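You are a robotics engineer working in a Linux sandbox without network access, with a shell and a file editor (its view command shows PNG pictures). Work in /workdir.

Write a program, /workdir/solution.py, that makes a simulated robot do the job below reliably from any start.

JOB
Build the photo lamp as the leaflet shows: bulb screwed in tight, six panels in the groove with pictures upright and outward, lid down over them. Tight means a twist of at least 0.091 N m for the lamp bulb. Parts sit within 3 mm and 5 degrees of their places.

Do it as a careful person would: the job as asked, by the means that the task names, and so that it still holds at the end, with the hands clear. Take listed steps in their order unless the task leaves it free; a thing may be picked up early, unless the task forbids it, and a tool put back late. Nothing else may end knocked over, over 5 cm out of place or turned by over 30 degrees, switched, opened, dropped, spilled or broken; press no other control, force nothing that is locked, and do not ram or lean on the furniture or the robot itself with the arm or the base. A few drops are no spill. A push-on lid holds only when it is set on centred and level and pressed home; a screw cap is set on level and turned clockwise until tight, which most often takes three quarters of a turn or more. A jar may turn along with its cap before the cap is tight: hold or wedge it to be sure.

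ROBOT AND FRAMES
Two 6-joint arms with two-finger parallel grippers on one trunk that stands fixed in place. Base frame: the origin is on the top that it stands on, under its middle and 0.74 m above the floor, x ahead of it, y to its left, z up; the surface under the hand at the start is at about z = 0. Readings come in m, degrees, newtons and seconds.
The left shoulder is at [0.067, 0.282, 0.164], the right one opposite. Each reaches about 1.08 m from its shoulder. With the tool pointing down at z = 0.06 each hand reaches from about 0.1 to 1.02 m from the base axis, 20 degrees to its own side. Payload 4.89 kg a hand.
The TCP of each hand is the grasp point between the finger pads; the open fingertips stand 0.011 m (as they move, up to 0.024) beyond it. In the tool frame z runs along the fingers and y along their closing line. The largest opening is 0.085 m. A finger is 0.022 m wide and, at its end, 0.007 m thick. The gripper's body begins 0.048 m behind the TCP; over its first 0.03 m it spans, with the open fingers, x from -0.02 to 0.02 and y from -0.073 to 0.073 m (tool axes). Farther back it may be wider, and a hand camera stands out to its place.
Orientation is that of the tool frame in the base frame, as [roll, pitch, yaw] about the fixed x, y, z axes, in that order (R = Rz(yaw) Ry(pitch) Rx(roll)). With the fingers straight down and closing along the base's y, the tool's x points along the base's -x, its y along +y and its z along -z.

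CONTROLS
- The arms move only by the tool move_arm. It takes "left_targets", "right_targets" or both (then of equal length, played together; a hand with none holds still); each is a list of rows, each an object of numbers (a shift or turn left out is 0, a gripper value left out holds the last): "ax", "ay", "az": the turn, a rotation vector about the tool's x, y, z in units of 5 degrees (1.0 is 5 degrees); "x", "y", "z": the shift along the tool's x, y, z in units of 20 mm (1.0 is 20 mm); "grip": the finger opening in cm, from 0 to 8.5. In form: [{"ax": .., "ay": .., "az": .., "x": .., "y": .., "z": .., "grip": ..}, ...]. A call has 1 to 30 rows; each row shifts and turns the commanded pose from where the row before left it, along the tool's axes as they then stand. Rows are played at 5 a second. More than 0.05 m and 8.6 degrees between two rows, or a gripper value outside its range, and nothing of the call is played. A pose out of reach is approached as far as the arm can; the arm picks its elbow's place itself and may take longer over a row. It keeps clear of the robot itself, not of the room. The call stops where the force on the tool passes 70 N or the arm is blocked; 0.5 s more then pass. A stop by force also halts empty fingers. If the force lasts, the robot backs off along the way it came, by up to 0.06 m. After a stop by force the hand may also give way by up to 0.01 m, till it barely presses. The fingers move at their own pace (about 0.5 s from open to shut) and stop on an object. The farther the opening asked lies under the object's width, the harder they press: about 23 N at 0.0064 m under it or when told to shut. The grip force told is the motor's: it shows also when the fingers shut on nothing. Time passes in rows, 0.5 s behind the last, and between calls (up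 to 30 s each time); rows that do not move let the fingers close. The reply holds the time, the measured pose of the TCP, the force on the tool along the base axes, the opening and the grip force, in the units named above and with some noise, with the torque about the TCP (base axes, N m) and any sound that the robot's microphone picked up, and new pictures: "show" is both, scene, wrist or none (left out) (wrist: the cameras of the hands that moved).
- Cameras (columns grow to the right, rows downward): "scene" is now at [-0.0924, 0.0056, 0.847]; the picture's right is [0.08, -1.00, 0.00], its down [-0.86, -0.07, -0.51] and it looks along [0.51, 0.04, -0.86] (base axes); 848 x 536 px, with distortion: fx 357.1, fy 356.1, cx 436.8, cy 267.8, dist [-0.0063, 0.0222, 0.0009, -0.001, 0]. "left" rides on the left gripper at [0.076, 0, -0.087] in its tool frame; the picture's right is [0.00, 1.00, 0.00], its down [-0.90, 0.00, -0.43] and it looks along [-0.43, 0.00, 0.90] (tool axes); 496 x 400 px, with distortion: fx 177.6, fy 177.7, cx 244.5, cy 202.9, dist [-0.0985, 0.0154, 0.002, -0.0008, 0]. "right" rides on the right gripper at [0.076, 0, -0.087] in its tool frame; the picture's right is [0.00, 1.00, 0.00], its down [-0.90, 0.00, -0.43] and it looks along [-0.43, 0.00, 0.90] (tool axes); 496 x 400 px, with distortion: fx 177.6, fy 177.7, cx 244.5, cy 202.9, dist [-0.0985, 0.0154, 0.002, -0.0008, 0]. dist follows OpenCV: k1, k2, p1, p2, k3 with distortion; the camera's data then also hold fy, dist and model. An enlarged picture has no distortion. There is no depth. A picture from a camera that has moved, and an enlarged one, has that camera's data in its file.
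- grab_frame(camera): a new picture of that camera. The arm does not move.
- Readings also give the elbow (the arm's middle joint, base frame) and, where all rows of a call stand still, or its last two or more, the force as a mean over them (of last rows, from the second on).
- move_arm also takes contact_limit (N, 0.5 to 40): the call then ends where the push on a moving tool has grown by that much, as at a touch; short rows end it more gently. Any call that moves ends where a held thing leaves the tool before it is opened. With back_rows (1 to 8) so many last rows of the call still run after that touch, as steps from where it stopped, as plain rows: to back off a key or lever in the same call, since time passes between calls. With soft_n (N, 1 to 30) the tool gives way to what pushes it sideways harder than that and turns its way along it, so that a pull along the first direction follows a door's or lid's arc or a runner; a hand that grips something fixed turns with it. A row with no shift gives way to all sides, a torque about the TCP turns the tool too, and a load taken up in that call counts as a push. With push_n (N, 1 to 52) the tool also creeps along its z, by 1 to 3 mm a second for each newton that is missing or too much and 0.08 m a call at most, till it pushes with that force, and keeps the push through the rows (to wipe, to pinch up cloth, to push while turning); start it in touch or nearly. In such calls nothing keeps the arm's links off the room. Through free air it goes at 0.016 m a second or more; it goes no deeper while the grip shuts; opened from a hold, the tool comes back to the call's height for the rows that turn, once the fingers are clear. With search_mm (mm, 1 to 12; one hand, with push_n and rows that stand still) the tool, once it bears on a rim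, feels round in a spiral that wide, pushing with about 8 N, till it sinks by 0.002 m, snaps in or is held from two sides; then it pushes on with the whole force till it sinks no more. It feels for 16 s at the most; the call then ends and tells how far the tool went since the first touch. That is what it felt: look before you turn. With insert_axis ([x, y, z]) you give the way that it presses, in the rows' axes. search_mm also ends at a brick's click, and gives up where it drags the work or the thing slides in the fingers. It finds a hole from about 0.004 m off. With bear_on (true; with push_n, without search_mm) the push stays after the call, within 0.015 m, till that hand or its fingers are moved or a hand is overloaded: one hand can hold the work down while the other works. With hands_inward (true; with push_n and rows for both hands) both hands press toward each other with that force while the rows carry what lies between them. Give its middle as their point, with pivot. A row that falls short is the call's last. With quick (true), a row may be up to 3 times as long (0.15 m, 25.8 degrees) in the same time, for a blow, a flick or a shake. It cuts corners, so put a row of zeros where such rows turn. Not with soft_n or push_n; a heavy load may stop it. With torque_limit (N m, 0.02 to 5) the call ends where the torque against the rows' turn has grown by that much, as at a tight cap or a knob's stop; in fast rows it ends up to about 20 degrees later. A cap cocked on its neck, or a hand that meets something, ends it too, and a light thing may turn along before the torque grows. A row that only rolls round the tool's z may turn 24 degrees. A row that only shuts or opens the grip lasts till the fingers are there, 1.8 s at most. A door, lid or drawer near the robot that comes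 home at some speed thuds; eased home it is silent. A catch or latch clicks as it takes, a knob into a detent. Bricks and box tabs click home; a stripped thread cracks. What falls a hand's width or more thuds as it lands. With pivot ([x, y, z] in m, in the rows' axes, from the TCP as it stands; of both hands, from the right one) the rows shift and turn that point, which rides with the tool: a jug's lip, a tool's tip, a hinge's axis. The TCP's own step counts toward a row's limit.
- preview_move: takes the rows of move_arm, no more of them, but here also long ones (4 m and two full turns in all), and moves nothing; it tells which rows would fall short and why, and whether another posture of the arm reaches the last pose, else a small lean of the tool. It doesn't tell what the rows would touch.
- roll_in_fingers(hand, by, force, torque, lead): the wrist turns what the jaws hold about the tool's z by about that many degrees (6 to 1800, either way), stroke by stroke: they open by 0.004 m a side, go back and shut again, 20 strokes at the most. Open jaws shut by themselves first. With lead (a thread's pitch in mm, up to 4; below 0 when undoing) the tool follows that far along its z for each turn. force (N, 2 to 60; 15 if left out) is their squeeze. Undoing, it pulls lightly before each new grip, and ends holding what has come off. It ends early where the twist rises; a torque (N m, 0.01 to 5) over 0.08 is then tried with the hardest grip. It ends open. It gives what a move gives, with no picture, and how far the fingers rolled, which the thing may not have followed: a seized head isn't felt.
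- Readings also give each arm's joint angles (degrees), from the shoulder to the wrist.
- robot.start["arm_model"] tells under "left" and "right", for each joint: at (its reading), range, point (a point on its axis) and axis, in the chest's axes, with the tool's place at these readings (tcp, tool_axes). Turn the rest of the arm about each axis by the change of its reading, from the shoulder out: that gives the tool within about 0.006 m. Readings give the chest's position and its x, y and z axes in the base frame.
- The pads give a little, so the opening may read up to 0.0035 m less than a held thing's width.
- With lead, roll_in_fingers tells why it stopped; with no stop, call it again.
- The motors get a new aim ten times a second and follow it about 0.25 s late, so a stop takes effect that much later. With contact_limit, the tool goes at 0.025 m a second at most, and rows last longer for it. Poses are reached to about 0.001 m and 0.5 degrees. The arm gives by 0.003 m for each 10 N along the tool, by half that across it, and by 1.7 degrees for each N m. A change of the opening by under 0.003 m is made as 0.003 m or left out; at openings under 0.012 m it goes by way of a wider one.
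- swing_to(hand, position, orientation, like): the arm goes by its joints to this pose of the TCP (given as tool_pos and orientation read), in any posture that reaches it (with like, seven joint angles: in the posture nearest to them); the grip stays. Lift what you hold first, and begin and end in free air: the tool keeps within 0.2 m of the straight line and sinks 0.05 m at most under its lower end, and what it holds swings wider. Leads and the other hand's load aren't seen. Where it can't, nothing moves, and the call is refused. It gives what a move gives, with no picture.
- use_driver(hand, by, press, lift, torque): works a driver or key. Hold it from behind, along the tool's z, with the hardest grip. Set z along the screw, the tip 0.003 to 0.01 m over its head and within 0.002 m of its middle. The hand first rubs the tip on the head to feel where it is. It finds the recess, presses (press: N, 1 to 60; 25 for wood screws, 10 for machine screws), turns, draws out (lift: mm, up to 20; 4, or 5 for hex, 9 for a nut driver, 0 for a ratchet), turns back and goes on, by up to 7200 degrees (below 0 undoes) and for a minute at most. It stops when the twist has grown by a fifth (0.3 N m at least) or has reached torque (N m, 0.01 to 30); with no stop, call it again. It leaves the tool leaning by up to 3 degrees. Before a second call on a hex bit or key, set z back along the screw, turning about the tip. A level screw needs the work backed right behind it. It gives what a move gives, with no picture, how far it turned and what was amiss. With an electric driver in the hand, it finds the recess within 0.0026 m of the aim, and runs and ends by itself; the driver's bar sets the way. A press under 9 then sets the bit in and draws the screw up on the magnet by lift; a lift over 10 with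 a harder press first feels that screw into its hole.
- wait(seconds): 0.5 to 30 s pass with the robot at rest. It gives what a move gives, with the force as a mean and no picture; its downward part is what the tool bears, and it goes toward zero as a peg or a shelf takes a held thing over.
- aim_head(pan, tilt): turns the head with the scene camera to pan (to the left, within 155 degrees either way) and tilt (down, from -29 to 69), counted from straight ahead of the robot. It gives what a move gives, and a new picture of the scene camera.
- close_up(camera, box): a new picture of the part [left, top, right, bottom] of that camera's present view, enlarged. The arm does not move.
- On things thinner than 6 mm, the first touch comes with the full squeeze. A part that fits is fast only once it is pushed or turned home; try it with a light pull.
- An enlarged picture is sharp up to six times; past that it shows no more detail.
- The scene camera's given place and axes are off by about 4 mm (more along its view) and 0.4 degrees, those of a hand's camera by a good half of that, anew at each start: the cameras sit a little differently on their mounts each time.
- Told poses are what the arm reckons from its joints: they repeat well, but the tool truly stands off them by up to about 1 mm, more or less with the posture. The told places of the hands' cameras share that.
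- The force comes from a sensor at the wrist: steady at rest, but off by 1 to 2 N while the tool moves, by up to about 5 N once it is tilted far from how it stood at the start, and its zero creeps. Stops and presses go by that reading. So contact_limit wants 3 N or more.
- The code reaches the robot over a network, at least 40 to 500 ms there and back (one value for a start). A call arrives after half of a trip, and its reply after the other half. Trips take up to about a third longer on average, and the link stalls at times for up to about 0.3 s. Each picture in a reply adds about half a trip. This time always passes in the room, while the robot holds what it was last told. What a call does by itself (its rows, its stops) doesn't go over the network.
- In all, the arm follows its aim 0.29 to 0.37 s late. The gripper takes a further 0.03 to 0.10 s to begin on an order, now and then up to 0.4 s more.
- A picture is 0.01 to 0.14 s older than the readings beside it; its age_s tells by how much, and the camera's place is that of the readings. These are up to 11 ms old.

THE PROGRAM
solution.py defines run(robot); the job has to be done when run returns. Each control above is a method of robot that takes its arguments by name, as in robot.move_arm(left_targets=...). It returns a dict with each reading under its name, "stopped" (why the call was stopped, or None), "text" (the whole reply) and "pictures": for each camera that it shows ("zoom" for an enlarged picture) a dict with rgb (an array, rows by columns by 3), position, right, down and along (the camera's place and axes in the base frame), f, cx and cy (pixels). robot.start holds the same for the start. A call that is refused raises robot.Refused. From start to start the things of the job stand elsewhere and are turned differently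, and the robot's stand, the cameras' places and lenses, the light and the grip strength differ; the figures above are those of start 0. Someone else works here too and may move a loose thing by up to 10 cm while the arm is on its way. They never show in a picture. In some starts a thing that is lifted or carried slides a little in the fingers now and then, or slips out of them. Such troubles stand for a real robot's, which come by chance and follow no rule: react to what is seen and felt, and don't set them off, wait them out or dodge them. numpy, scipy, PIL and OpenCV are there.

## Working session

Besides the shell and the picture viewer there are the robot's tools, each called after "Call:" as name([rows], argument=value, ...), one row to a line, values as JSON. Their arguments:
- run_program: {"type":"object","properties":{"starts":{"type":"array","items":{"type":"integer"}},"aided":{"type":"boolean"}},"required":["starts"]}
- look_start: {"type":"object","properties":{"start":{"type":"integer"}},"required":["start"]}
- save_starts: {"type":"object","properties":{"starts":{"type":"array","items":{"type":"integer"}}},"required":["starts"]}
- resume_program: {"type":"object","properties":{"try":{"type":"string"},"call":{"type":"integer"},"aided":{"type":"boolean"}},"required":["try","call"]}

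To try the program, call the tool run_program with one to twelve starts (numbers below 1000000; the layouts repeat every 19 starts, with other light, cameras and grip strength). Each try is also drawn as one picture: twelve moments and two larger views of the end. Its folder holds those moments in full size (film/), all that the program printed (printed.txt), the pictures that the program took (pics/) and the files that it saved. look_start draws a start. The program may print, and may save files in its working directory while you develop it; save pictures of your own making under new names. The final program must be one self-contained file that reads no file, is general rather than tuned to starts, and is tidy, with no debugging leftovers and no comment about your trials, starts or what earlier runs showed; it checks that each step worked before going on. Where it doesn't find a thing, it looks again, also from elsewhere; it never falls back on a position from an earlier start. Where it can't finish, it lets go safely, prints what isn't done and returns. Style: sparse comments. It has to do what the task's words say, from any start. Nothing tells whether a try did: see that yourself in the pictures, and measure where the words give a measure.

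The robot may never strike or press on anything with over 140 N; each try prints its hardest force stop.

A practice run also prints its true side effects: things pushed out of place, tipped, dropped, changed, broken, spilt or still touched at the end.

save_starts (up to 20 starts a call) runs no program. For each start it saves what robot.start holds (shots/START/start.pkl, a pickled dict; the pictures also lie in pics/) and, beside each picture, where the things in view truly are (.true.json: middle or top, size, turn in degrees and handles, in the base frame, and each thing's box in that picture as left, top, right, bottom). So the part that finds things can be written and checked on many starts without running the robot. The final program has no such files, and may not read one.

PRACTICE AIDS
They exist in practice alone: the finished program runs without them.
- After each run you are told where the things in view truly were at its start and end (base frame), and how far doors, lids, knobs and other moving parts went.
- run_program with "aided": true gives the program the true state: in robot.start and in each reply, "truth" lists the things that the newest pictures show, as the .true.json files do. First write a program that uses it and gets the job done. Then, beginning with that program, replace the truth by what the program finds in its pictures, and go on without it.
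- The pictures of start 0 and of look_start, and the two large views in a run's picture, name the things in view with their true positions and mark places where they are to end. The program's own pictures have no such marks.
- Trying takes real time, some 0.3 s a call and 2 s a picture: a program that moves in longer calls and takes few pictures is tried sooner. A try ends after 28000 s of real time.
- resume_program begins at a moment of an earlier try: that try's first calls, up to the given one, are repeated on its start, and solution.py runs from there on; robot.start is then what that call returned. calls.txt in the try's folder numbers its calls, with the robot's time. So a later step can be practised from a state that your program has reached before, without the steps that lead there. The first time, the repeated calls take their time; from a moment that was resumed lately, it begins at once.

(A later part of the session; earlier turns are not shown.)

```bash
cd /workdir; cat src/10_core.py src/20_arm.py
```

```text
"""Builds the photo lamp: bulb, six panels, lid."""
import copy
from collections import Counter
from contextlib import suppress
from itertools import product

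import cv2
import numpy as np
from scipy.ndimage import gaussian_filter1d, map_coordinates
from scipy.optimize import least_squares
from scipy.spatial.distance import cdist
from scipy.spatial.transform import Rotation

# Sizes of the parts, in metres. Hexagons are given by their apothem.
PLATE, PLATE_Z, RIM = 0.0535, 0.024, 0.0646
GROOVE, GROOVE_Z = 0.0559, 0.012
SOCKET_Z = 0.040
PANEL = np.array([0.0590, 0.004, 0.090])
BOARD_Z, HOLDER_Z = 0.009, 0.023
HOLDERS = [np.array([x, y, 0.0]) for y in (-0.05, 0.05) for x in (0.055, 0.0, -0.055)]
BULB_R, BULB_LENGTH, COLLAR, DOME, PITCH = 0.013, 0.066, 0.018, 0.053, 0.0028
BULB_HOME = 0.027
LID_TOP, KNOB_TOP, KNOB_R = 0.012, 0.034, 0.0125

X, Y, Z = np.eye(3)


class Trouble(Exception):
    """A step did not work."""


class Slipped(Trouble):
    """A held thing has left the fingers."""


# ---------------------------------------------------------------- geometry

def unit(v):
    return v / np.linalg.norm(v, axis=-1, keepdims=True)


def turn(vector):
    return Rotation.from_rotvec(vector, degrees=True).as_matrix()


def turn_of(R):
    return Rotation.from_matrix(R).as_rotvec(degrees=True)


def pose(p=(0, 0, 0), R=np.eye(3)):
    T = np.eye(4)
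    T[:3, :3], T[:3, 3] = R, p
    return T


def flat(x, y, yaw, z=0.0):
    return pose([x, y, z], turn(yaw * Z))


def nudge(T, step):
    """T shifted (m) and turned (degrees) in its own axes."""
    return T @ pose(step[:3], turn(step[3:6]))


def shifted(T, d):
    return pose(d) @ T


def backed(T, distance):
    return T @ pose(-distance * Z)


def apply(T, P):
    return np.asarray(P) @ T[:3, :3].T + T[:3, 3]


def inv(T):
    return np.linalg.inv(T)


def heading(v):
    return np.degrees(np.arctan2(v[1], v[0]))


def angle(a, b):
    return np.degrees(np.arccos(np.clip(unit(a) @ unit(b), -1, 1)))


def wrap(a, period=360.0):
    return (a + period / 2) % period - period / 2


def gap(A, B):
    """Distance and angle between two poses."""
    return np.linalg.norm(A[:3, 3] - B[:3, 3]), np.linalg.norm(turn_of(A[:3, :3].T @ B[:3, :3]))


def downward(p, yaw):
    """Tool pose with the fingers down; the camera is on the side opposite to the heading yaw."""
    return pose(p, turn(yaw * Z) @ np.diag([-1.0, 1.0, -1.0]))


def corners(low, high):
    return np.array([[x, y, z] for x in (low[0], high[0]) for y in (low[1], high[1]) for z in (low[2], high[2])])


def segment(a, b, count, margin=0.08):
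    """Points and tangents along a straight edge."""
    a, b = np.asarray(a, float), np.asarray(b, float)
    s = np.linspace(margin, 1 - margin, count)[:, None]
    return np.c_[a + s * (b - a), np.tile(unit(b - a), (count, 1))]


def hexagon(apothem, z):
    a = np.radians(60 * np.arange(6))
    return np.c_[np.cos(a), np.sin(a), 0 * a] * apothem / np.cos(np.pi / 6) + z * Z


def outline(points, count):
    return np.vstack([segment(a, b, count) for a, b in zip(points, np.roll(points, -1, 0))])


def circle(radius, z, count):
    a = np.linspace(0, 2 * np.pi, count, endpoint=False)
    return np.c_[radius * np.cos(a), radius * np.sin(a), z + 0 * a, -np.sin(a), np.cos(a), 0 * a]


def rectangle(a, b, z):
    return np.array([[a, b, z], [-a, b, z], [-a, -b, z], [a, -b, z]])


def grid(*ranges):
    return np.stack(np.meshgrid(*ranges, indexing="ij"), -1).reshape(-1, len(ranges))


def steps(limit, step):
    count = int(round(limit / step))
    return step * np.arange(-count, count + 1)


def placed(T, edges):
    return np.c_[apply(T, edges[:, :3]), edges[:, 3:6] @ T[:3, :3].T]


def beads(a, b, radius):
    """Balls (x, y, z, radius) along a line."""
    a, b = np.asarray(a, float), np.asarray(b, float)
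    s = np.linspace(0, 1, int(np.linalg.norm(b - a) / max(0.7 * radius, 0.012)) + 2)[:, None]
    return np.c_[a + s * (b - a), np.full(len(s), radius)]


def carried(T, balls):
    return np.c_[apply(T, balls[:, :3]), balls[:, 3]]


def distances(balls, others):
    """For each of the others, the gap to the nearest ball."""
    return (cdist(balls[:, :3], others[:, :3]) - balls[:, 3:]).min(0) - others[:, 3]


# ---------------------------------------------------------------- pictures

def brightness(rgb):
    return np.log(rgb.mean(-1) + 8)


def darkness(rgb):
    return -brightness(rgb)


def whiteness(rgb):
    return np.log(rgb[..., 2] + 8)


def woodiness(rgb):
    return np.log((rgb[..., 0] + 8) / (rgb[..., 2] + 8))


def slopes(image, blur, knee):
    """The gradient, with lengths that level off at 1 beyond `knee`."""
    image = cv2.GaussianBlur(image.astype(np.float32), (0, 0), blur)
    g = np.dstack([cv2.Sobel(image, cv2.CV_32F, 1, 0), cv2.Sobel(image, cv2.CV_32F, 0, 1)]) / 8
    return g / (np.linalg.norm(g, axis=2, keepdims=True) + knee)


class View:
    """A picture with its camera. The hulls of the hand (`own`) and of things (`hidden`) cover what lies behind them."""

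    def __init__(self, picture, mount=np.zeros(6)):
        self.rgb = np.asarray(picture["rgb"], np.float32)
        self.size = np.array(self.rgb.shape[1::-1])
        axes = np.c_[picture["right"], picture["down"], picture["along"]]
        self.told = pose(picture["position"], Rotation.from_matrix(axes).as_matrix())
        self.focal = np.array([picture["f"], picture.get("fy", picture["f"])])
        self.centre = np.array([picture["cx"], picture["cy"]])
        self.dist = picture.get("dist")
        self.own, self.hidden = [], []
        self.remount(mount)

    def remount(self, mount):
        self.T = nudge(self.told, mount)
        self.eye = self.T[:3, 3]

    def through(self, channel):
        """The same view in one channel."""
        view = copy.copy(self)
        view.rgb = 100 * channel(cv2.GaussianBlur(self.rgb, (0, 0), 0.7))[..., None]
        return view

    def pixels(self, P):
        c = (np.asarray(P) - self.eye) @ self.T[:3, :3]
        xy = c[..., :2] / np.maximum(c[..., 2:], 1e-3)
        if self.dist is not None:
            k1, k2, p1, p2, k3 = self.dist
            xy = np.clip(xy, -3, 3)
            x, y = xy[..., 0], xy[..., 1]
            r = x * x + y * y
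            g = 1 + r * (k1 + r * (k2 + r * k3))
            xy = np.stack([x * g + 2 * p1 * x * y + p2 * (r + 2 * x * x),
                           y * g + 2 * p2 * x * y + p1 * (r + 2 * y * y)], -1)
        return xy * self.focal + self.centre

    def cover(self, hulls):
        mask = np.zeros(self.rgb.shape[:2], np.uint8)
        for hull in hulls:
            uv = np.clip(self.pixels(hull), -8000, 8000).round().astype(np.int32)
            cv2.fillConvexPoly(mask, cv2.convexHull(uv), 1)
        return mask

    def free(self):
        mask = cv2.dilate(self.cover(self.own + self.hidden), np.ones((5, 5), np.uint8)) == 0
        mask[:3], mask[-3:], mask[:, :3], mask[:, -3:] = False, False, False, False
        return mask

    def sees(self, P):
        uv = np.clip(self.pixels(P).round(), 0, self.size - 1).astype(int)
        return self.free()[uv[..., 1], uv[..., 0]]

    def sample(self, uv, image=None):
        image = self.rgb if image is None else image
        at = [uv[..., 1], uv[..., 0]]
        return np.stack([map_coordinates(image[..., k], at, order=1, mode="nearest")
                         for k in range(image.shape[2])], -1)

    def colours(self, P):
        return self.sample(self.pixels(P))

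    def plan(self, middle, half, step):
        """The level plane through `middle` seen from above: colours, visibility and places."""
        a, b = (np.arange(-h, h + step / 2, step) for h in np.broadcast_to(half, 2))
        P = np.stack(np.broadcast_arrays(a[None, :], b[:, None], 0.0), -1) + middle
        uv = self.pixels(P).astype(np.float32)
        scale = step * self.focal[0] / np.linalg.norm(middle - self.eye)
        image = cv2.GaussianBlur(self.rgb, (0, 0), max(0.4 * scale, 0.5))
        return cv2.remap(image, uv[..., 0], uv[..., 1], cv2.INTER_LINEAR, borderMode=cv2.BORDER_REPLICATE), self.sees(P), P

    def best_shift(self, shapes, shifts, channel, blur):
        """Tries each wire shape at each shift on the gradient of a channel: (score, shape's index, shift)."""
        field = slopes(channel(self.rgb), blur, 0.03 / blur) * self.free()[..., None]
        best = (-1.0, 0, shifts[0])
        for k, edges in enumerate(shapes):
            P = edges[None, :, :3] + shifts[:, None]
            uv = self.pixels(P)
            along = unit(self.pixels(P + 1e-4 * edges[:, 3:6]) - uv + 1e-9)
            u, v = np.moveaxis(np.clip(uv.round(), 0, self.size - 1).astype(int), -1, 0)
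            score = (field[v, u, 0] * along[..., 1] - field[v, u, 1] * along[..., 0]).mean(1)
            if score.max() > best[0]:
                best = (score.max(), k, shifts[score.argmax()])
        return best

    def edges(self, edges, signs, reach):
        """Finds the strongest edge across each model edge point, within `reach` pixels.

        Sign 1 wants the side left of the tangent brighter, -1 darker, 0 takes any change of colour."""
        uv = self.pixels(edges[:, :3])
        along = unit(self.pixels(edges[:, :3] + 1e-4 * edges[:, 3:6]) - uv + 1e-9)
        across = np.c_[along[:, 1], -along[:, 0]]
        s = np.arange(-reach - 2, reach + 2.01, 0.5)
        line = uv[:, None] + s[None, :, None] * across[:, None]
        profile = sum(self.sample(line + k * along[:, None]) for k in (-1.5, 0, 1.5)) / 3
        slope = 2 * gaussian_filter1d(profile, 1.8, axis=1, order=1, mode="nearest")
        signs = np.broadcast_to(signs, len(edges))[:, None]
        strength = np.where(signs == 0, np.sqrt((slope ** 2).mean(2)), signs * slope.mean(2))
        k = (strength[:, 4:-4] * (1 - 0.4 * (s[4:-4] / reach) ** 2)).argmax(1) + 4
        rows = np.arange(len(k))
        a, b, c = strength[rows, k - 1], strength[rows, k], strength[rows, k + 1]
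        offset = s[k] + 0.5 * np.clip(0.5 * (a - c) / np.minimum(a - 2 * b + c, -1e-6), -1, 1)
        seen = self.sees(edges[:, :3])
        found = seen & (b > 0.8 + 0.015 * profile[rows, k].mean(1))
        return uv + offset[:, None] * across, across, found, seen


class Fit:
    """Least squares of a wire model on the edges of some views.

    model(x, view) gives edge points with tangents, and their signs; `slack` is how far x may stray from zero."""

    def __init__(self, views, model, slack, reaches=(8, 4, 2)):
        slack = np.asarray(slack, float)
        scaled = np.zeros(len(slack))
        for reach in reaches:
            hits = [view.edges(*model(scaled * slack, view), reach) for view in views]

            def misses(s):
                return [((view.pixels(model(s * slack, view)[0][:, :3]) - uv) * across).sum(1)[found]
                        for view, (uv, across, found, _) in zip(views, hits)]

            def residuals(s):
                r = np.concatenate(misses(s)) / (0.2 * reach)
                return np.r_[np.sign(r) * np.sqrt(np.log1p(r * r)), s]

            scaled = least_squares(residuals, scaled, max_nfev=15, ftol=1e-4).x
        self.x = scaled * slack
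        self.seen = [hit[3] for hit in hits]
        self.good = [hit[2].copy() for hit in hits]
        for good, miss in zip(self.good, misses(scaled)):
            good[good] = np.abs(miss) < 1.0
        self.count = sum(good.sum() for good in self.good)
        self.share = self.count / max(sum(seen.sum() for seen in self.seen), 1)


# ---------------------------------------------------------------- arms

CAMERA = pose([0.0757, 0, -0.087], turn(-25.48 * Y) @ turn(90 * Z))

HAND = np.vstack([beads(-0.242 * Z, -0.10 * Z, 0.045), beads([0, -0.05, -0.063], [0, 0.05, -0.063], 0.025),
                  beads([0.04, 0, -0.11], [0.078, 0, -0.09], 0.028)])
FINGERS = beads([0, -0.04, -0.005], [0, 0.04, -0.005], 0.025)
LINK_RADII = 0.06, 0.065, 0.05, 0.05, 0.05


def fingertip(width):
    """How far the fingertips stand beyond the TCP."""
    return 0.0245 - 0.0135 * (width / 0.085) ** 2


def finger_hulls(width):
    """Convex pieces of the gripper, in tool axes."""
    tip, half = fingertip(width), width / 2
    pieces = [corners([-0.02, -0.073, -0.078], [0.02, 0.073, -0.048])]
    for side in (1, -1):
        pad = corners([-0.012, half, tip - 0.04], [0.012, half + 0.009, tip + 0.001])
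        link = np.vstack([corners([-0.016, half + 0.005, tip - 0.04], [0.016, half + 0.022, tip - 0.018]),
                          corners([-0.02, 0.012, -0.07], [0.02, 0.05 + 0.6 * half, -0.05])])
        pieces += [pad * [1, side, 1], link * [1, side, 1]]
    return pieces


def route(A, B, spin=0.0, step=0.04, swing=8.0):
    """Poses on the straight way from A to B, with `spin` more degrees about the tool's z."""
    normal = np.cross(A[:3, 2], B[:3, 2])
    lean = angle(A[:3, 2], B[:3, 2]) * unit(normal + 1e-12)
    roll = heading((turn(lean) @ A[:3, :3]).T @ B[:3, 0]) + spin
    shift = B[:3, 3] - A[:3, 3]
    count = int(np.ceil(max(np.linalg.norm(shift) / step, np.hypot(np.linalg.norm(lean), roll) / swing, 1) - 1e-9))
    return [pose(A[:3, 3] + s * shift, turn(s * lean) @ A[:3, :3] @ turn(s * roll * Z))
            for s in np.arange(1, count + 1) / count]


def rows_of(start, poses):
    rows = []
    for A, B in zip([start] + poses, poses):
        D = inv(A) @ B
        values = np.r_[D[:3, 3] / 0.02, turn_of(D[:3, :3]) / 5]
        rows.append(dict(zip(("x", "y", "z", "ax", "ay", "az"), map(float, values))))
    return rows


class Arm:
    def __init__(self, robot, name, readings):
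        self.robot, self.name, self.readings = robot, name, readings
        self.side = 1 if name == "left" else -1
        chest = np.array(readings["chest position"])
        self.root = chest + robot.start["arm_model"][name]["point"][0]
        self.lens = robot.start["pictures"][name]
        self.mount = np.zeros(6)
        self.calibrated = False
        self.load = self.held = self.thickness = None
        self.refused = []
        self.bias = np.eye(4)
        self.aim = self.tool

    def read(self, what):
        return self.readings[f"{self.name}_{what}"]

    @property
    def tool(self):
        """The told pose, corrected so that it agrees with the hand's last picture."""
        R = Rotation.from_euler("xyz", self.read("orientation"), degrees=True).as_matrix()
        return self.bias @ pose(self.read("tool_pos"), R)

    @property
    def width(self):
        return self.read("grip_width")

    def solve(self, T):
        """Joint angles (base, shoulder, elbow, pitch, bend, roll) and link points for a tool pose, or None."""
        mirror = np.array([1, -self.side, 1])
        z, x = T[:3, 2] * mirror, T[:3, 0] * mirror
        wrist = (T[:3, 3] - self.root) * mirror - 0.242 * z
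        radius = np.hypot(*wrist[:2])
        if radius < 0.14:
            return None
        base = heading(wrist) - np.degrees(np.arcsin(0.134 / radius))
        ahead, inward = turn(base * Z).T[:2]
        link = unit(np.cross(z, inward))
        hub = wrist - 0.1 * link - 0.127 * inward
        length = np.hypot(hub @ ahead, hub[2])
        if not 0.13 < length < 0.81:
            return None
        elbow = np.degrees(np.arccos((length ** 2 - 0.425 ** 2 - 0.392 ** 2) / (2 * 0.425 * 0.392)))
        lift = np.arctan2(hub @ ahead, hub[2]) - np.arccos((length ** 2 + 0.425 ** 2 - 0.392 ** 2) / (2 * 0.425 * length))
        pitch = np.degrees(lift) + elbow + 90 - np.degrees(np.arctan2(link @ ahead, link[2]))
        roll = np.degrees(np.arctan2(np.cross(-link, x) @ z, -link @ x))
        joints = np.array([base, np.degrees(lift), elbow, wrap(pitch - 100) + 100, angle(z, inward), roll])
        knee = 0.425 * (np.sin(lift) * ahead + np.cos(lift) * Z)
        points = np.array([0.138 * inward, knee + 0.138 * inward, knee, hub, wrist - 0.1 * link, wrist])
        return joints, points * mirror + self.root

    def body(self, T):
        """Balls that fill the arm and the hand, without the fingers."""
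        solution = self.solve(T)
        if solution is None:
            return carried(T, HAND)
        points = solution[1]
        links = [beads(a, b, radius) for a, b, radius in zip(points, points[1:], LINK_RADII)]
        return np.vstack([beads(self.root, 1.15 * points[0] - 0.15 * self.root, 0.075), *links, carried(T, HAND)])

    def self_room(self, T, extra):
        """How far the hand and its load are from the zone that the controller keeps clear round the shoulder."""
        solution = self.solve(T)
        if solution is None:
            return 0.0
        shoulder, elbow = solution[1][:2]
        zone = np.vstack([beads(self.root * [1, 1, 0], self.root, 0.08), beads(shoulder, elbow, 0.082),
                          beads(self.root, 1.15 * shoulder - 0.15 * self.root, 0.08)])
        return distances(carried(T, np.vstack([HAND, FINGERS, extra])), zone).min()

    def room(self, T, obstacles, extra=np.zeros((0, 4))):
        """The distance to each obstacle, to the arm's own shoulder and to the bench; `extra` balls ride with the tool."""
        balls = np.vstack([self.body(T), carried(T, extra)])
        return np.r_[distances(balls, obstacles), self.self_room(T, extra), (balls[:, 2] - balls[:, 3]).min()]

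    def reaches(self, T, spare=0.0):
        solution = self.solve(T)
        low, high = np.array([[-165, -92, 8, -60, 15, -172], [165, 108, 159, 268, 165, 172]])
        if any(np.all(np.less(gap(T, bad), (0.02, 8))) for bad in self.refused):
            return False
        return solution is not None and bool(np.all((solution[0] > low + spare) & (solution[0] < high - spare)))

    def can_follow(self, start, poses):
        if not all(self.reaches(T) for T in poses):
            return False
        solutions = [solution[0] for solution in map(self.solve, [start] + poses) if solution]
        return len(solutions) < 2 or np.abs(np.diff(solutions, axis=0)).max() < 60

    def way(self, stops, **pace):
        """Poses through these stops that keep the joints in range, or None."""
        poses = []
        for A, B in zip(stops, stops[1:]):
            if len(stops) > 2 and np.allclose(A, B):
                continue
            legs = (route(A, B, spin, **pace) for spin in (0, 360, -360))
            leg = next((leg for leg in legs if self.can_follow(A, leg)), None)
            if leg is None:
                return None
            poses += leg
        return poses

    def send(self, rows, **options):
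        try:
            self.readings.update(self.robot.move_arm(**{self.name + "_targets": rows}, **options))
        except self.robot.Refused as refusal:
            raise Trouble(f"the robot refused a move: {refusal}") from None
        return self.readings["stopped"]

    def check_hold(self):
        if self.load is not None and self.width < 0.6 * self.thickness:
            name, self.load = self.load, None
            raise Slipped(f"the {name} slipped out of the fingers")

    def follow(self, poses, grip=None, **options):
        """Plays the poses; returns why the arm stopped, or None."""
        for k in range(0, len(poses), 30):
            part = poses[k:k + 30]
            rows = rows_of(self.aim, part)
            if grip is not None and k == 0:
                rows[0]["grip"] = 100 * grip
            stopped = self.send(rows, **options)
            short = not stopped and "out of reach" in self.readings["text"] and gap(self.tool, part[-1])[0] > 0.004
            self.aim = self.tool if stopped or short else part[-1]
            self.check_hold()
            if short:
                self.refused.append(part[-1])
                raise Trouble(f"the {self.name} arm fell short of its aim")
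            if stopped:
                return stopped
        return None

    def play(self, poses, grip=None):
        stopped = self.follow(poses, grip)
        if stopped:
            raise Trouble(stopped)

    def move(self, goal, grip=None, step=0.02):
        self.play(route(self.aim, goal, step=step), grip)

    def rebase(self):
        """In free air the tool is where it was told to be."""
        if gap(self.tool, self.aim)[0] > 0.002:
            self.aim = self.tool

    def settle(self, goal, step=0.02):
        """Moves to the goal, allowing for how far the tool now stands off its aim."""
        self.move(goal @ inv(self.tool) @ self.aim, step=step)

    def feel(self, goal, force=5.0, step=0.004):
        """Settles at the goal unless it touches something on the way; tells whether it did."""
        before = np.array(self.read("wrist_force"))
        stopped = self.follow(route(self.aim, goal @ inv(self.tool) @ self.aim, step=step), contact_limit=force)
        return stopped is not None or np.linalg.norm(self.read("wrist_force") - before) > 0.7 * force

    def grip(self, width):
        self.send([{"grip": 100 * width}])

    def close_on(self, name, T, width):
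        """Shuts the fingers on a thing at T that should be this wide."""
        self.grip(0.0)
        if abs(self.width - width) > max(0.002, 0.15 * width):
            self.grip(min(width + 0.014, 0.085))
            raise Trouble(f"the fingers missed the {name}")
        self.load, self.held, self.thickness = name, inv(self.tool) @ T, width

    def let_go(self, opening):
        self.load = None
        self.grip(opening)

    @property
    def thing(self):
        """The pose of what the fingers hold."""
        return self.tool @ self.held

    def slides(self):
        """Where it would be, had it slid towards the fingertips."""
        return [shifted(self.thing, d * self.tool[:3, 2]) for d in (0, 0.005, 0.01, 0.015)]

    def look(self, points=None):
        """A picture of the hand's camera: whole, or enlarged so that it holds these points."""
        self.readings.update(self.robot.wait(seconds=0.5))
        self.check_hold()
        if points is None:
            picture = self.robot.grab_frame(camera=self.name)["pictures"][self.name]
        else:
            lens = View(self.lens)
            lens.told = self.tool @ CAMERA
            lens.remount(self.mount)
            uv = lens.pixels(points)
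            low, high = np.clip([uv.min(0) - 4, uv.max(0) + 4], 0, lens.size)
            half = np.maximum((high - low) / 2, [42, 34])
            middle = np.clip((low + high) / 2, half, lens.size - half)
            box = [int(v) for v in np.r_[middle - half, middle + half]]
            picture = self.robot.close_up(camera=self.name, box=box)["pictures"]["zoom"]
        view = View(picture, self.mount)
        correction = view.told @ inv(CAMERA) @ inv(self.tool)
        self.bias, self.aim = correction @ self.bias, correction @ self.aim
        view.own = [apply(self.tool, hull) for hull in finger_hulls(self.width)]
        return view
```

```bash
cd /workdir; cat src/30_see.py
```

```text
# ---------------------------------------------------------------- finding the parts

BENCH = np.array([0.33, -0.08, 0.0]), np.array([0.30, 0.66])


def peaks(score, count, radius):
    score = score.copy()
    for _ in range(count):
        i, j = np.unravel_index(score.argmax(), score.shape)
        yield i, j
        cv2.circle(score, (int(j), int(i)), int(radius), -9.0, -1)


def vote(view, channel, edges, z, yaws, count=3, area=BENCH, step=0.002):
    """The best places (score, pose) for a level outline whose left side is high in the channel."""
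    rgb, seen, P = view.plan(area[0] * [1, 1, 0] + z * Z, area[1], step)
    field = slopes(channel(rgb), 1.0, 0.03) * seen[..., None]
    half = int(np.linalg.norm(edges[:, :2], axis=1).max() / step) + 2
    best, which = np.full(seen.shape, -9, np.float32), np.zeros(seen.shape)
    for yaw in yaws:
        e = placed(flat(0, 0, yaw), edges)
        j, i = (e[:, :2] / step + half).round().astype(int).T
        score = 0
        for k, weights in enumerate((-e[:, 4], e[:, 3])):
            kernel = np.zeros((2 * half + 1,) * 2, np.float32)
            np.add.at(kernel, (i, j), weights / len(e))
            score = score + cv2.filter2D(field[..., k], -1, kernel, borderType=cv2.BORDER_CONSTANT)
        which[score > best] = yaw
        best = np.maximum(best, score)
    return [(best[i, j], flat(*P[i, j, :2], which[i, j])) for i, j in peaks(best, count, 0.04 / step)]


def slid(T, x):
    return nudge(T, [x[0], x[1], 0, 0, 0, x[2]])


def silhouette(edges, low, eye):
    """Of an upright prism with these top edges: the lower edge of each side that faces the eye, else the upper one."""
    facing = ((eye - edges[:, :3]) * np.cross(edges[:, 3:6], Z)).sum(1) > 0
    edges = edges.copy()
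    edges[facing, 2] = low
    return edges


def reverse(edges):
    return edges * [1, 1, 1, -1, -1, -1]


def nearest_match(view, T, edges, channel, spread=0.016, swing=6):
    """The place near T where these edges of a thing on the bench fit best."""
    pixel = np.linalg.norm(view.eye - T[:3, 3]) / view.focal[0]
    poses = [slid(T, [0, 0, yaw]) for yaw in steps(swing, 2)]
    shifts = grid(steps(spread, 0.001), steps(spread, 0.001), [0.0])
    _, k, shift = view.best_shift([placed(P, edges) for P in poses], shifts, channel, max(1.0, 0.0007 / pixel))
    return shifted(poses[k], shift)


def same_way(T, like, period):
    """T turned by a multiple of its symmetry to lie closest to `like`."""
    off = heading(T[:3, :3].T @ like[:3, 0])
    return T @ flat(0, 0, off - wrap(off, period))


# The base: origin on the bench, x towards a corner.

PLATE_EDGES = outline(hexagon(PLATE, PLATE_Z), 20)
RIM_EDGES = outline(hexagon(RIM, PLATE_Z), 14)


def base_hull(B, top=PLATE_Z):
    return apply(B, np.vstack([hexagon(RIM + 0.002, 0), hexagon(RIM + 0.002, top)]))


def groove(B, face):
    """Where a panel's foot belongs; y points outward."""
    return B @ flat(0, 0, 30 + 60 * face) @ flat(GROOVE, 0, -90, GROOVE_Z)


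def base_outline(B, eye, filled=()):
    """Its edges, and which of them lie against the inside of a panel. A panel on the near side shows its own edge."""
    edges = np.vstack([PLATE_EDGES, reverse(silhouette(RIM_EDGES, 0, apply(inv(B), eye)))])
    walled = np.zeros(len(edges), bool)
    for face in filled:
        side = slice(20 * face, 20 * face + 20)
        if apply(inv(groove(B, face)), eye)[1] > 0:
            edges[side, :2] *= (GROOVE + PANEL[1] / 2) / PLATE
        else:
            walled[side] = True
    return edges, walled


def fit_base(view, B, filled=(), slack=(0.002, 0.002, 2), reaches=(5, 3, 2)):
    """Shadows blur the corner between plate and panel, but their hues differ."""
    edges, walled = base_outline(B, view.eye, filled)
    parts = {view: edges[~walled]}
    if walled.any():
        parts[view.through(woodiness)] = reverse(edges[walled])
    fit = Fit(list(parts), lambda x, view: (placed(slid(B, x), parts[view]), 1), slack, reaches)
    return slid(B, fit.x), fit


def base_guesses(view, area=BENCH):
    edges = np.vstack([PLATE_EDGES, reverse(RIM_EDGES)])
    return [B for score, B in vote(view, brightness, edges, PLATE_Z, steps(30, 3), 4, area) if score > 0.2]


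def fit_plate(view, B):
    """The base's pose as it seems to a camera that may sit askew, or None."""
    fit = Fit([view], lambda x, _: (placed(nudge(B, x), PLATE_EDGES), 1), [0.005] * 3 + [3] * 3, (max(3, view.focal[0] / 60), 5, 3, 2))
    return nudge(B, fit.x) if fit.good[0].mean() > 0.65 else None


def find_base(view, area=BENCH):
    for B in base_guesses(view, area):
        if fit_plate(view, B) is not None:
            return fit_base(view, B, reaches=(max(3, view.focal[0] / 60), 3))[0]
    return None


def calibrate(views, bases):
    """The camera's true seat on the hand, from views of the base: (mount, base, miss in pixels)."""
    tips = hexagon(PLATE, PLATE_Z)
    seen = [view.pixels(apply(B, tips)) for view, B in zip(views, bases)]
    start = flat(*bases[0][:2, 3], heading(bases[0][:3, 0]))
    scale = np.array([0.003] * 3 + [0.5] * 3 + [0.02, 0.02, 5])

    def residuals(s):
        x = s * scale
        for view in views:
            view.remount(x[:6])
        P = apply(slid(start, x[6:]), tips)
        return np.r_[np.concatenate([(view.pixels(P) - uv).ravel() for view, uv in zip(views, seen)]) / 0.4, s]

    s = least_squares(residuals, np.zeros(9)).x
    miss = 0.4 * np.sqrt(np.mean(residuals(s)[:-9] ** 2))
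    return s[:6] * scale[:6], slid(start, s[6:] * scale[6:]), miss


def switch_face(views, B):
    """The side of the base that bears the red switch."""
    patch = grid(steps(0.006, 0.001), [0.0095, 0.011], np.arange(-0.006, 0.006, 0.001))
    redness = np.zeros(6)
    for face in range(6):
        P = apply(groove(B, face), patch)
        for view in views:
            r, g, b = view.colours(P).T + 6
            redness[face] = max(redness[face], np.percentile(np.log(r / np.maximum(g, b)) * view.sees(P), 85))
    return int(redness.argmax())


# The panel board: origin on the bench, x across the panels.

BOARD_EDGES = outline(rectangle(0.075, 0.098, BOARD_Z), 24)
HOLDER_EDGES = np.vstack([outline(rectangle(0.0088, 0.0355, HOLDER_Z) + h, 7) for h in HOLDERS])


def board_hull(D):
    return apply(D, corners([-0.075, -0.098, 0], [0.075, 0.098, 0.1]))


def holder(D, k):
    """The foot of the panel in holder k; y points to the board's front."""
    return D @ flat(*HOLDERS[k][:2], 90, BOARD_Z)


def track_board(view, D):
    eye = apply(inv(D), view.eye)
    edges = np.vstack([silhouette(BOARD_EDGES, 0, eye), reverse(silhouette(HOLDER_EDGES, BOARD_Z, eye))])
    D = nearest_match(view, D, edges, woodiness)
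    fit = Fit([view.through(woodiness)], lambda x, _: (placed(slid(D, x), edges), 1), (0.002, 0.002, 2), (4, 2))
    return slid(D, fit.x), fit


def find_board(view, area=BENCH):
    edges = np.vstack([BOARD_EDGES, reverse(HOLDER_EDGES[np.abs(HOLDER_EDGES[:, 4]) > 0.5])])
    for score, D in vote(view, woodiness, edges, BOARD_Z + 0.004, steps(90, 3), area=area):
        D, fit = track_board(view, D)
        if score > 0.2 and fit.share > 0.45:
            return D
    return None


# A panel: origin at the middle of its foot, z up, y through the picture.

def panel_hull(T, play=0.0, low=0.0):
    """With `play`, it takes in how far the top may lean."""
    return apply(T, np.vstack([rectangle(PANEL[0] / 2, 0.002, low), rectangle(PANEL[0] / 2 + play / 2, 0.002 + play, PANEL[2])]))


def panel_foot(view, T, spread=0.014):
    """A held panel shows edge-on, as a plain strip that ends at its foot: T, slid along its width to suit."""
    side = np.sign(apply(inv(T), view.eye)[0])
    tick = 0.25 * np.linalg.norm(view.eye - T[:3, 3]) / view.focal[0]
    s = steps(spread, tick)
    strip = np.array([view.colours(apply(T, np.outer(side * (PANEL[0] / 2 + s), X) + y * Y)) for y in (-0.001, 0, 0.001)])
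    strip /= strip[:, :16].mean() + 20
    change = 4 * np.linalg.norm(gaussian_filter1d(strip, 4, axis=1, order=1, mode="nearest"), axis=2).mean(0)
    clutter = np.cumsum(np.maximum(change - 0.02, 0)) / 4
    k = np.argmax(np.log1p(change[16:] / 0.02) - 12 * clutter[:-16]) + 16
    return T @ pose(side * s[k] * X) if change[k] > 0.02 else None


def panel_sideways(view, T):
    """T, leaning in the fingers as the long edges of that strip show."""
    x = np.sign(apply(inv(T), view.eye)[0]) * PANEL[0] / 2
    edges = np.vstack([segment([x, y, 0], [x, y, 0.06], 30, 0.03) for y in (-0.002, 0.002)])
    top = pose(PANEL[2] * Z)

    def leaning(x):
        return nudge(T @ top, [0, x[0], 0, x[1], 0, 0]) @ inv(top)

    fit = Fit([view], lambda x, _: (placed(leaning(x), edges), 0), [0.0003, 0.5], (4, 2))
    print("sideways", fit.x, fit.share, fit.count)
    return leaning(fit.x) if fit.share > 0.5 else T


def panel_lean(view, T, spread=0.009):
    """How far the top of the panel standing at T lies off along its y, and how clearly it shows."""
    tick = 0.0001
    s = steps(spread + 0.002, tick)
    P = apply(T, grid(steps(0.024, 0.002), s, [PANEL[2]]))
    strip = view.colours(P).reshape(-1, len(s), 3)
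    seen = view.sees(P).reshape(-1, len(s)).all(1)
    if seen.sum() < 6:
        return 0.0, 0.0
    profile = strip[seen].mean(0)
    rise = gaussian_filter1d(profile, 3, axis=0, order=1, mode="nearest") * 10 / profile.mean()
    width = int(round(PANEL[1] / tick))
    score = np.sqrt(np.maximum(rise[:-width].mean(1), 0.01) * np.maximum(-rise[width:].min(1), 0.01))
    return s[score.argmax() + width // 2], score.max()


# The lid: origin at the middle of its lower edge, x towards a corner.

LID_EDGES = outline(hexagon(RIM, LID_TOP), 16)


def lid_hull(T):
    return apply(T, np.vstack([hexagon(RIM + 0.001, 0), hexagon(RIM + 0.001, LID_TOP), KNOB_TOP * Z]))


def fit_lid(views, T, slack=(0.005, 0.005, 0.005, 6, 6, 3), reaches=(12, 6, 3, 2)):
    shapes = {id(view): np.vstack([silhouette(LID_EDGES, 0, apply(inv(T), view.eye)), circle(0.011, KNOB_TOP, 24)]) for view in views}
    signs = np.r_[-np.ones(len(LID_EDGES)), np.zeros(24)]
    fit = Fit(views, lambda x, view: (placed(nudge(T, x), shapes[id(view)]), signs), slack, reaches)
    return nudge(T, fit.x), fit


def find_lid(view, area=BENCH):
    score, T = vote(view, darkness, LID_EDGES, BOARD_Z + LID_TOP, steps(30, 3), 1, area)[0]
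    return shifted(T, BOARD_Z * Z) if score > 0.5 else None


# The bulb: origin at the tip of its thread, z towards the dome.

def bulb_hull(T):
    rings = ((0.004, 0), (0.0135, 0.015), (0.0135, 0.058), (0.007, BULB_LENGTH + 0.001))
    return apply(T, np.vstack([circle(r, z, 12)[:, :3] for r, z in rings]))


def bulb_outline(T, eye):
    """Its silhouette in its own axes, running anticlockwise as the eye sees it."""
    eye = apply(inv(T), eye)
    near = np.hypot(*eye[:2])
    facing = flat(0, 0, heading(eye))
    edge = np.arccos(min(BULB_R / max(near, 1e-6), 0.9))
    x, y = BULB_R * np.cos(edge), BULB_R * np.sin(edge)
    parts = [segment([x, y, COLLAR], [x, y, DOME], 16), segment([x, -y, DOME], [x, -y, COLLAR], 16)]

    sight = np.array([near, 0, eye[2] - DOME])
    toward, sine = unit(sight), BULB_R / np.linalg.norm(sight)
    up = np.cross(toward, Y)
    a = np.linspace(0.15, np.pi - 0.15, 20)[:, None]
    rim = 0.985 * BULB_R * (sine * toward + np.sqrt(1 - sine ** 2) * (np.cos(a) * Y + np.sin(a) * up))
    parts.append(np.c_[DOME * Z + rim, np.cos(a) * up - np.sin(a) * Y])

    slant = np.degrees(np.arctan2(near, eye[2] - COLLAR))
    radius, z, side = (BULB_R, COLLAR, 1) if slant < 35 else (0.0095, 0.013, 1 if slant < 90 else -1)
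    a = np.linspace(-1.0, 1.0, 10)
    parts.append(np.c_[side * radius * np.cos(a), radius * np.sin(a), z + 0 * a, -side * np.sin(a), np.cos(a), 0 * a])
    return placed(facing, np.vstack(parts))


def fit_bulb(views, T, slack, reaches=(8, 4, 2)):
    """slack is for shifts along and turns about the bulb's axes; the turns are about its middle."""
    def moved(x):
        return nudge(T @ pose(0.035 * Z), np.r_[x, 0]) @ pose(-0.035 * Z)

    shapes = {id(view): bulb_outline(T, view.eye) for view in views}
    fit = Fit(views, lambda x, view: (placed(moved(x), shapes[id(view)]), 0), slack, reaches)
    return moved(fit.x), fit


def lying_bulb(middle, yaw):
    """x points down, z along the heading yaw."""
    axis = turn(yaw * Z) @ X
    return pose(middle - 0.04 * axis, np.c_[-Z, np.cross(axis, -Z), axis])


def white_spots(view, count=5):
    """Middles of white patches about as wide as the bulb, clearest first."""
    step = 0.002
    rgb, seen, P = view.plan(BENCH[0] + (BOARD_Z + BULB_R) * Z, BENCH[1], step)
    white = whiteness(rgb)
    small, large = (cv2.morphologyEx(white, cv2.MORPH_OPEN, cv2.getStructuringElement(cv2.MORPH_ELLIPSE, (k, k)))
                    for k in (9, 23))
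    score = cv2.GaussianBlur((small - large) * (small - np.median(white[seen]) > 0) * seen, (0, 0), 4)
    return [P[i, j] for i, j in peaks(score, count, 0.045 / step) if score[i, j] > 0.06]


def find_bulb(view, spot, spread=0.018):
    """The bulb near a spot of the picture, lying or standing in its ring: (score, pose), or None."""
    def at(z):
        return view.eye + (spot - view.eye) * (z - view.eye[2]) / (spot[2] - view.eye[2])

    shifts = grid(steps(spread, 0.002), steps(spread, 0.002), [0.0])
    blur = max(1.0, 0.0012 * view.focal[0] / np.linalg.norm(spot - view.eye))
    lying = [lying_bulb(at(BOARD_Z + BULB_R), yaw) for yaw in range(0, 360, 10)]
    first = lying[view.best_shift([placed(T, bulb_outline(T, view.eye)) for T in lying], shifts, whiteness, blur)[1]]
    middle, yaw = apply(first, 0.04 * Z), heading(first[:3, 2])
    guesses = [(lying_bulb(middle, yaw + flip), [0.004, 0.004, 0.004, 8, 1]) for flip in (0, 180)]
    guesses.append((pose(at(0.05) - 0.04 * Z), [0.004, 0.004, 0.001, 2, 2]))
    results = []
    for T, slack in guesses:
        shape = placed(T, bulb_outline(T, view.eye))
        T = shifted(T, view.best_shift([shape], shifts, whiteness, blur)[2])
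        T, fit = fit_bulb([view], T, slack, (3 * blur, 1.5 * blur, 2))
        score = view.best_shift([placed(T, bulb_outline(T, view.eye))], np.zeros((1, 3)), whiteness, 1.5)[0]
        body, thread = (np.median(brightness(view.colours(apply(T, grid(steps(0.003, 0.003), steps(0.003, 0.003), z)))))
                        for z in ([0.03, 0.04, 0.05], [0.003, 0.005, 0.007]))
        if T[2, 2] < 0.7:
            score += 0.3 * np.clip(body - thread - 0.35, -1, 0)
        results.append((score * (0.5 + 0.5 * fit.share), T))
    return max(results, key=lambda result: result[0])


# The leaflet: origin at the middle of its foot, x to its back.

def leaflet_points(T, step=0.02):
    y, z = grid(steps(0.22, step), np.arange(0, 0.281, step)).T
    return apply(T, np.c_[0.4 * z, y, z])


def find_leaflet(view):
    foot = segment(0.21 * Y, -0.21 * Y, 100, 0)
    score, T = vote(view, brightness, foot, 0.0, steps(36, 1.5), 1, (np.array([0.46, -0.1, 0]), [0.16, 0.6]), 0.004)[0]
    return T if score > 0.4 else None
```

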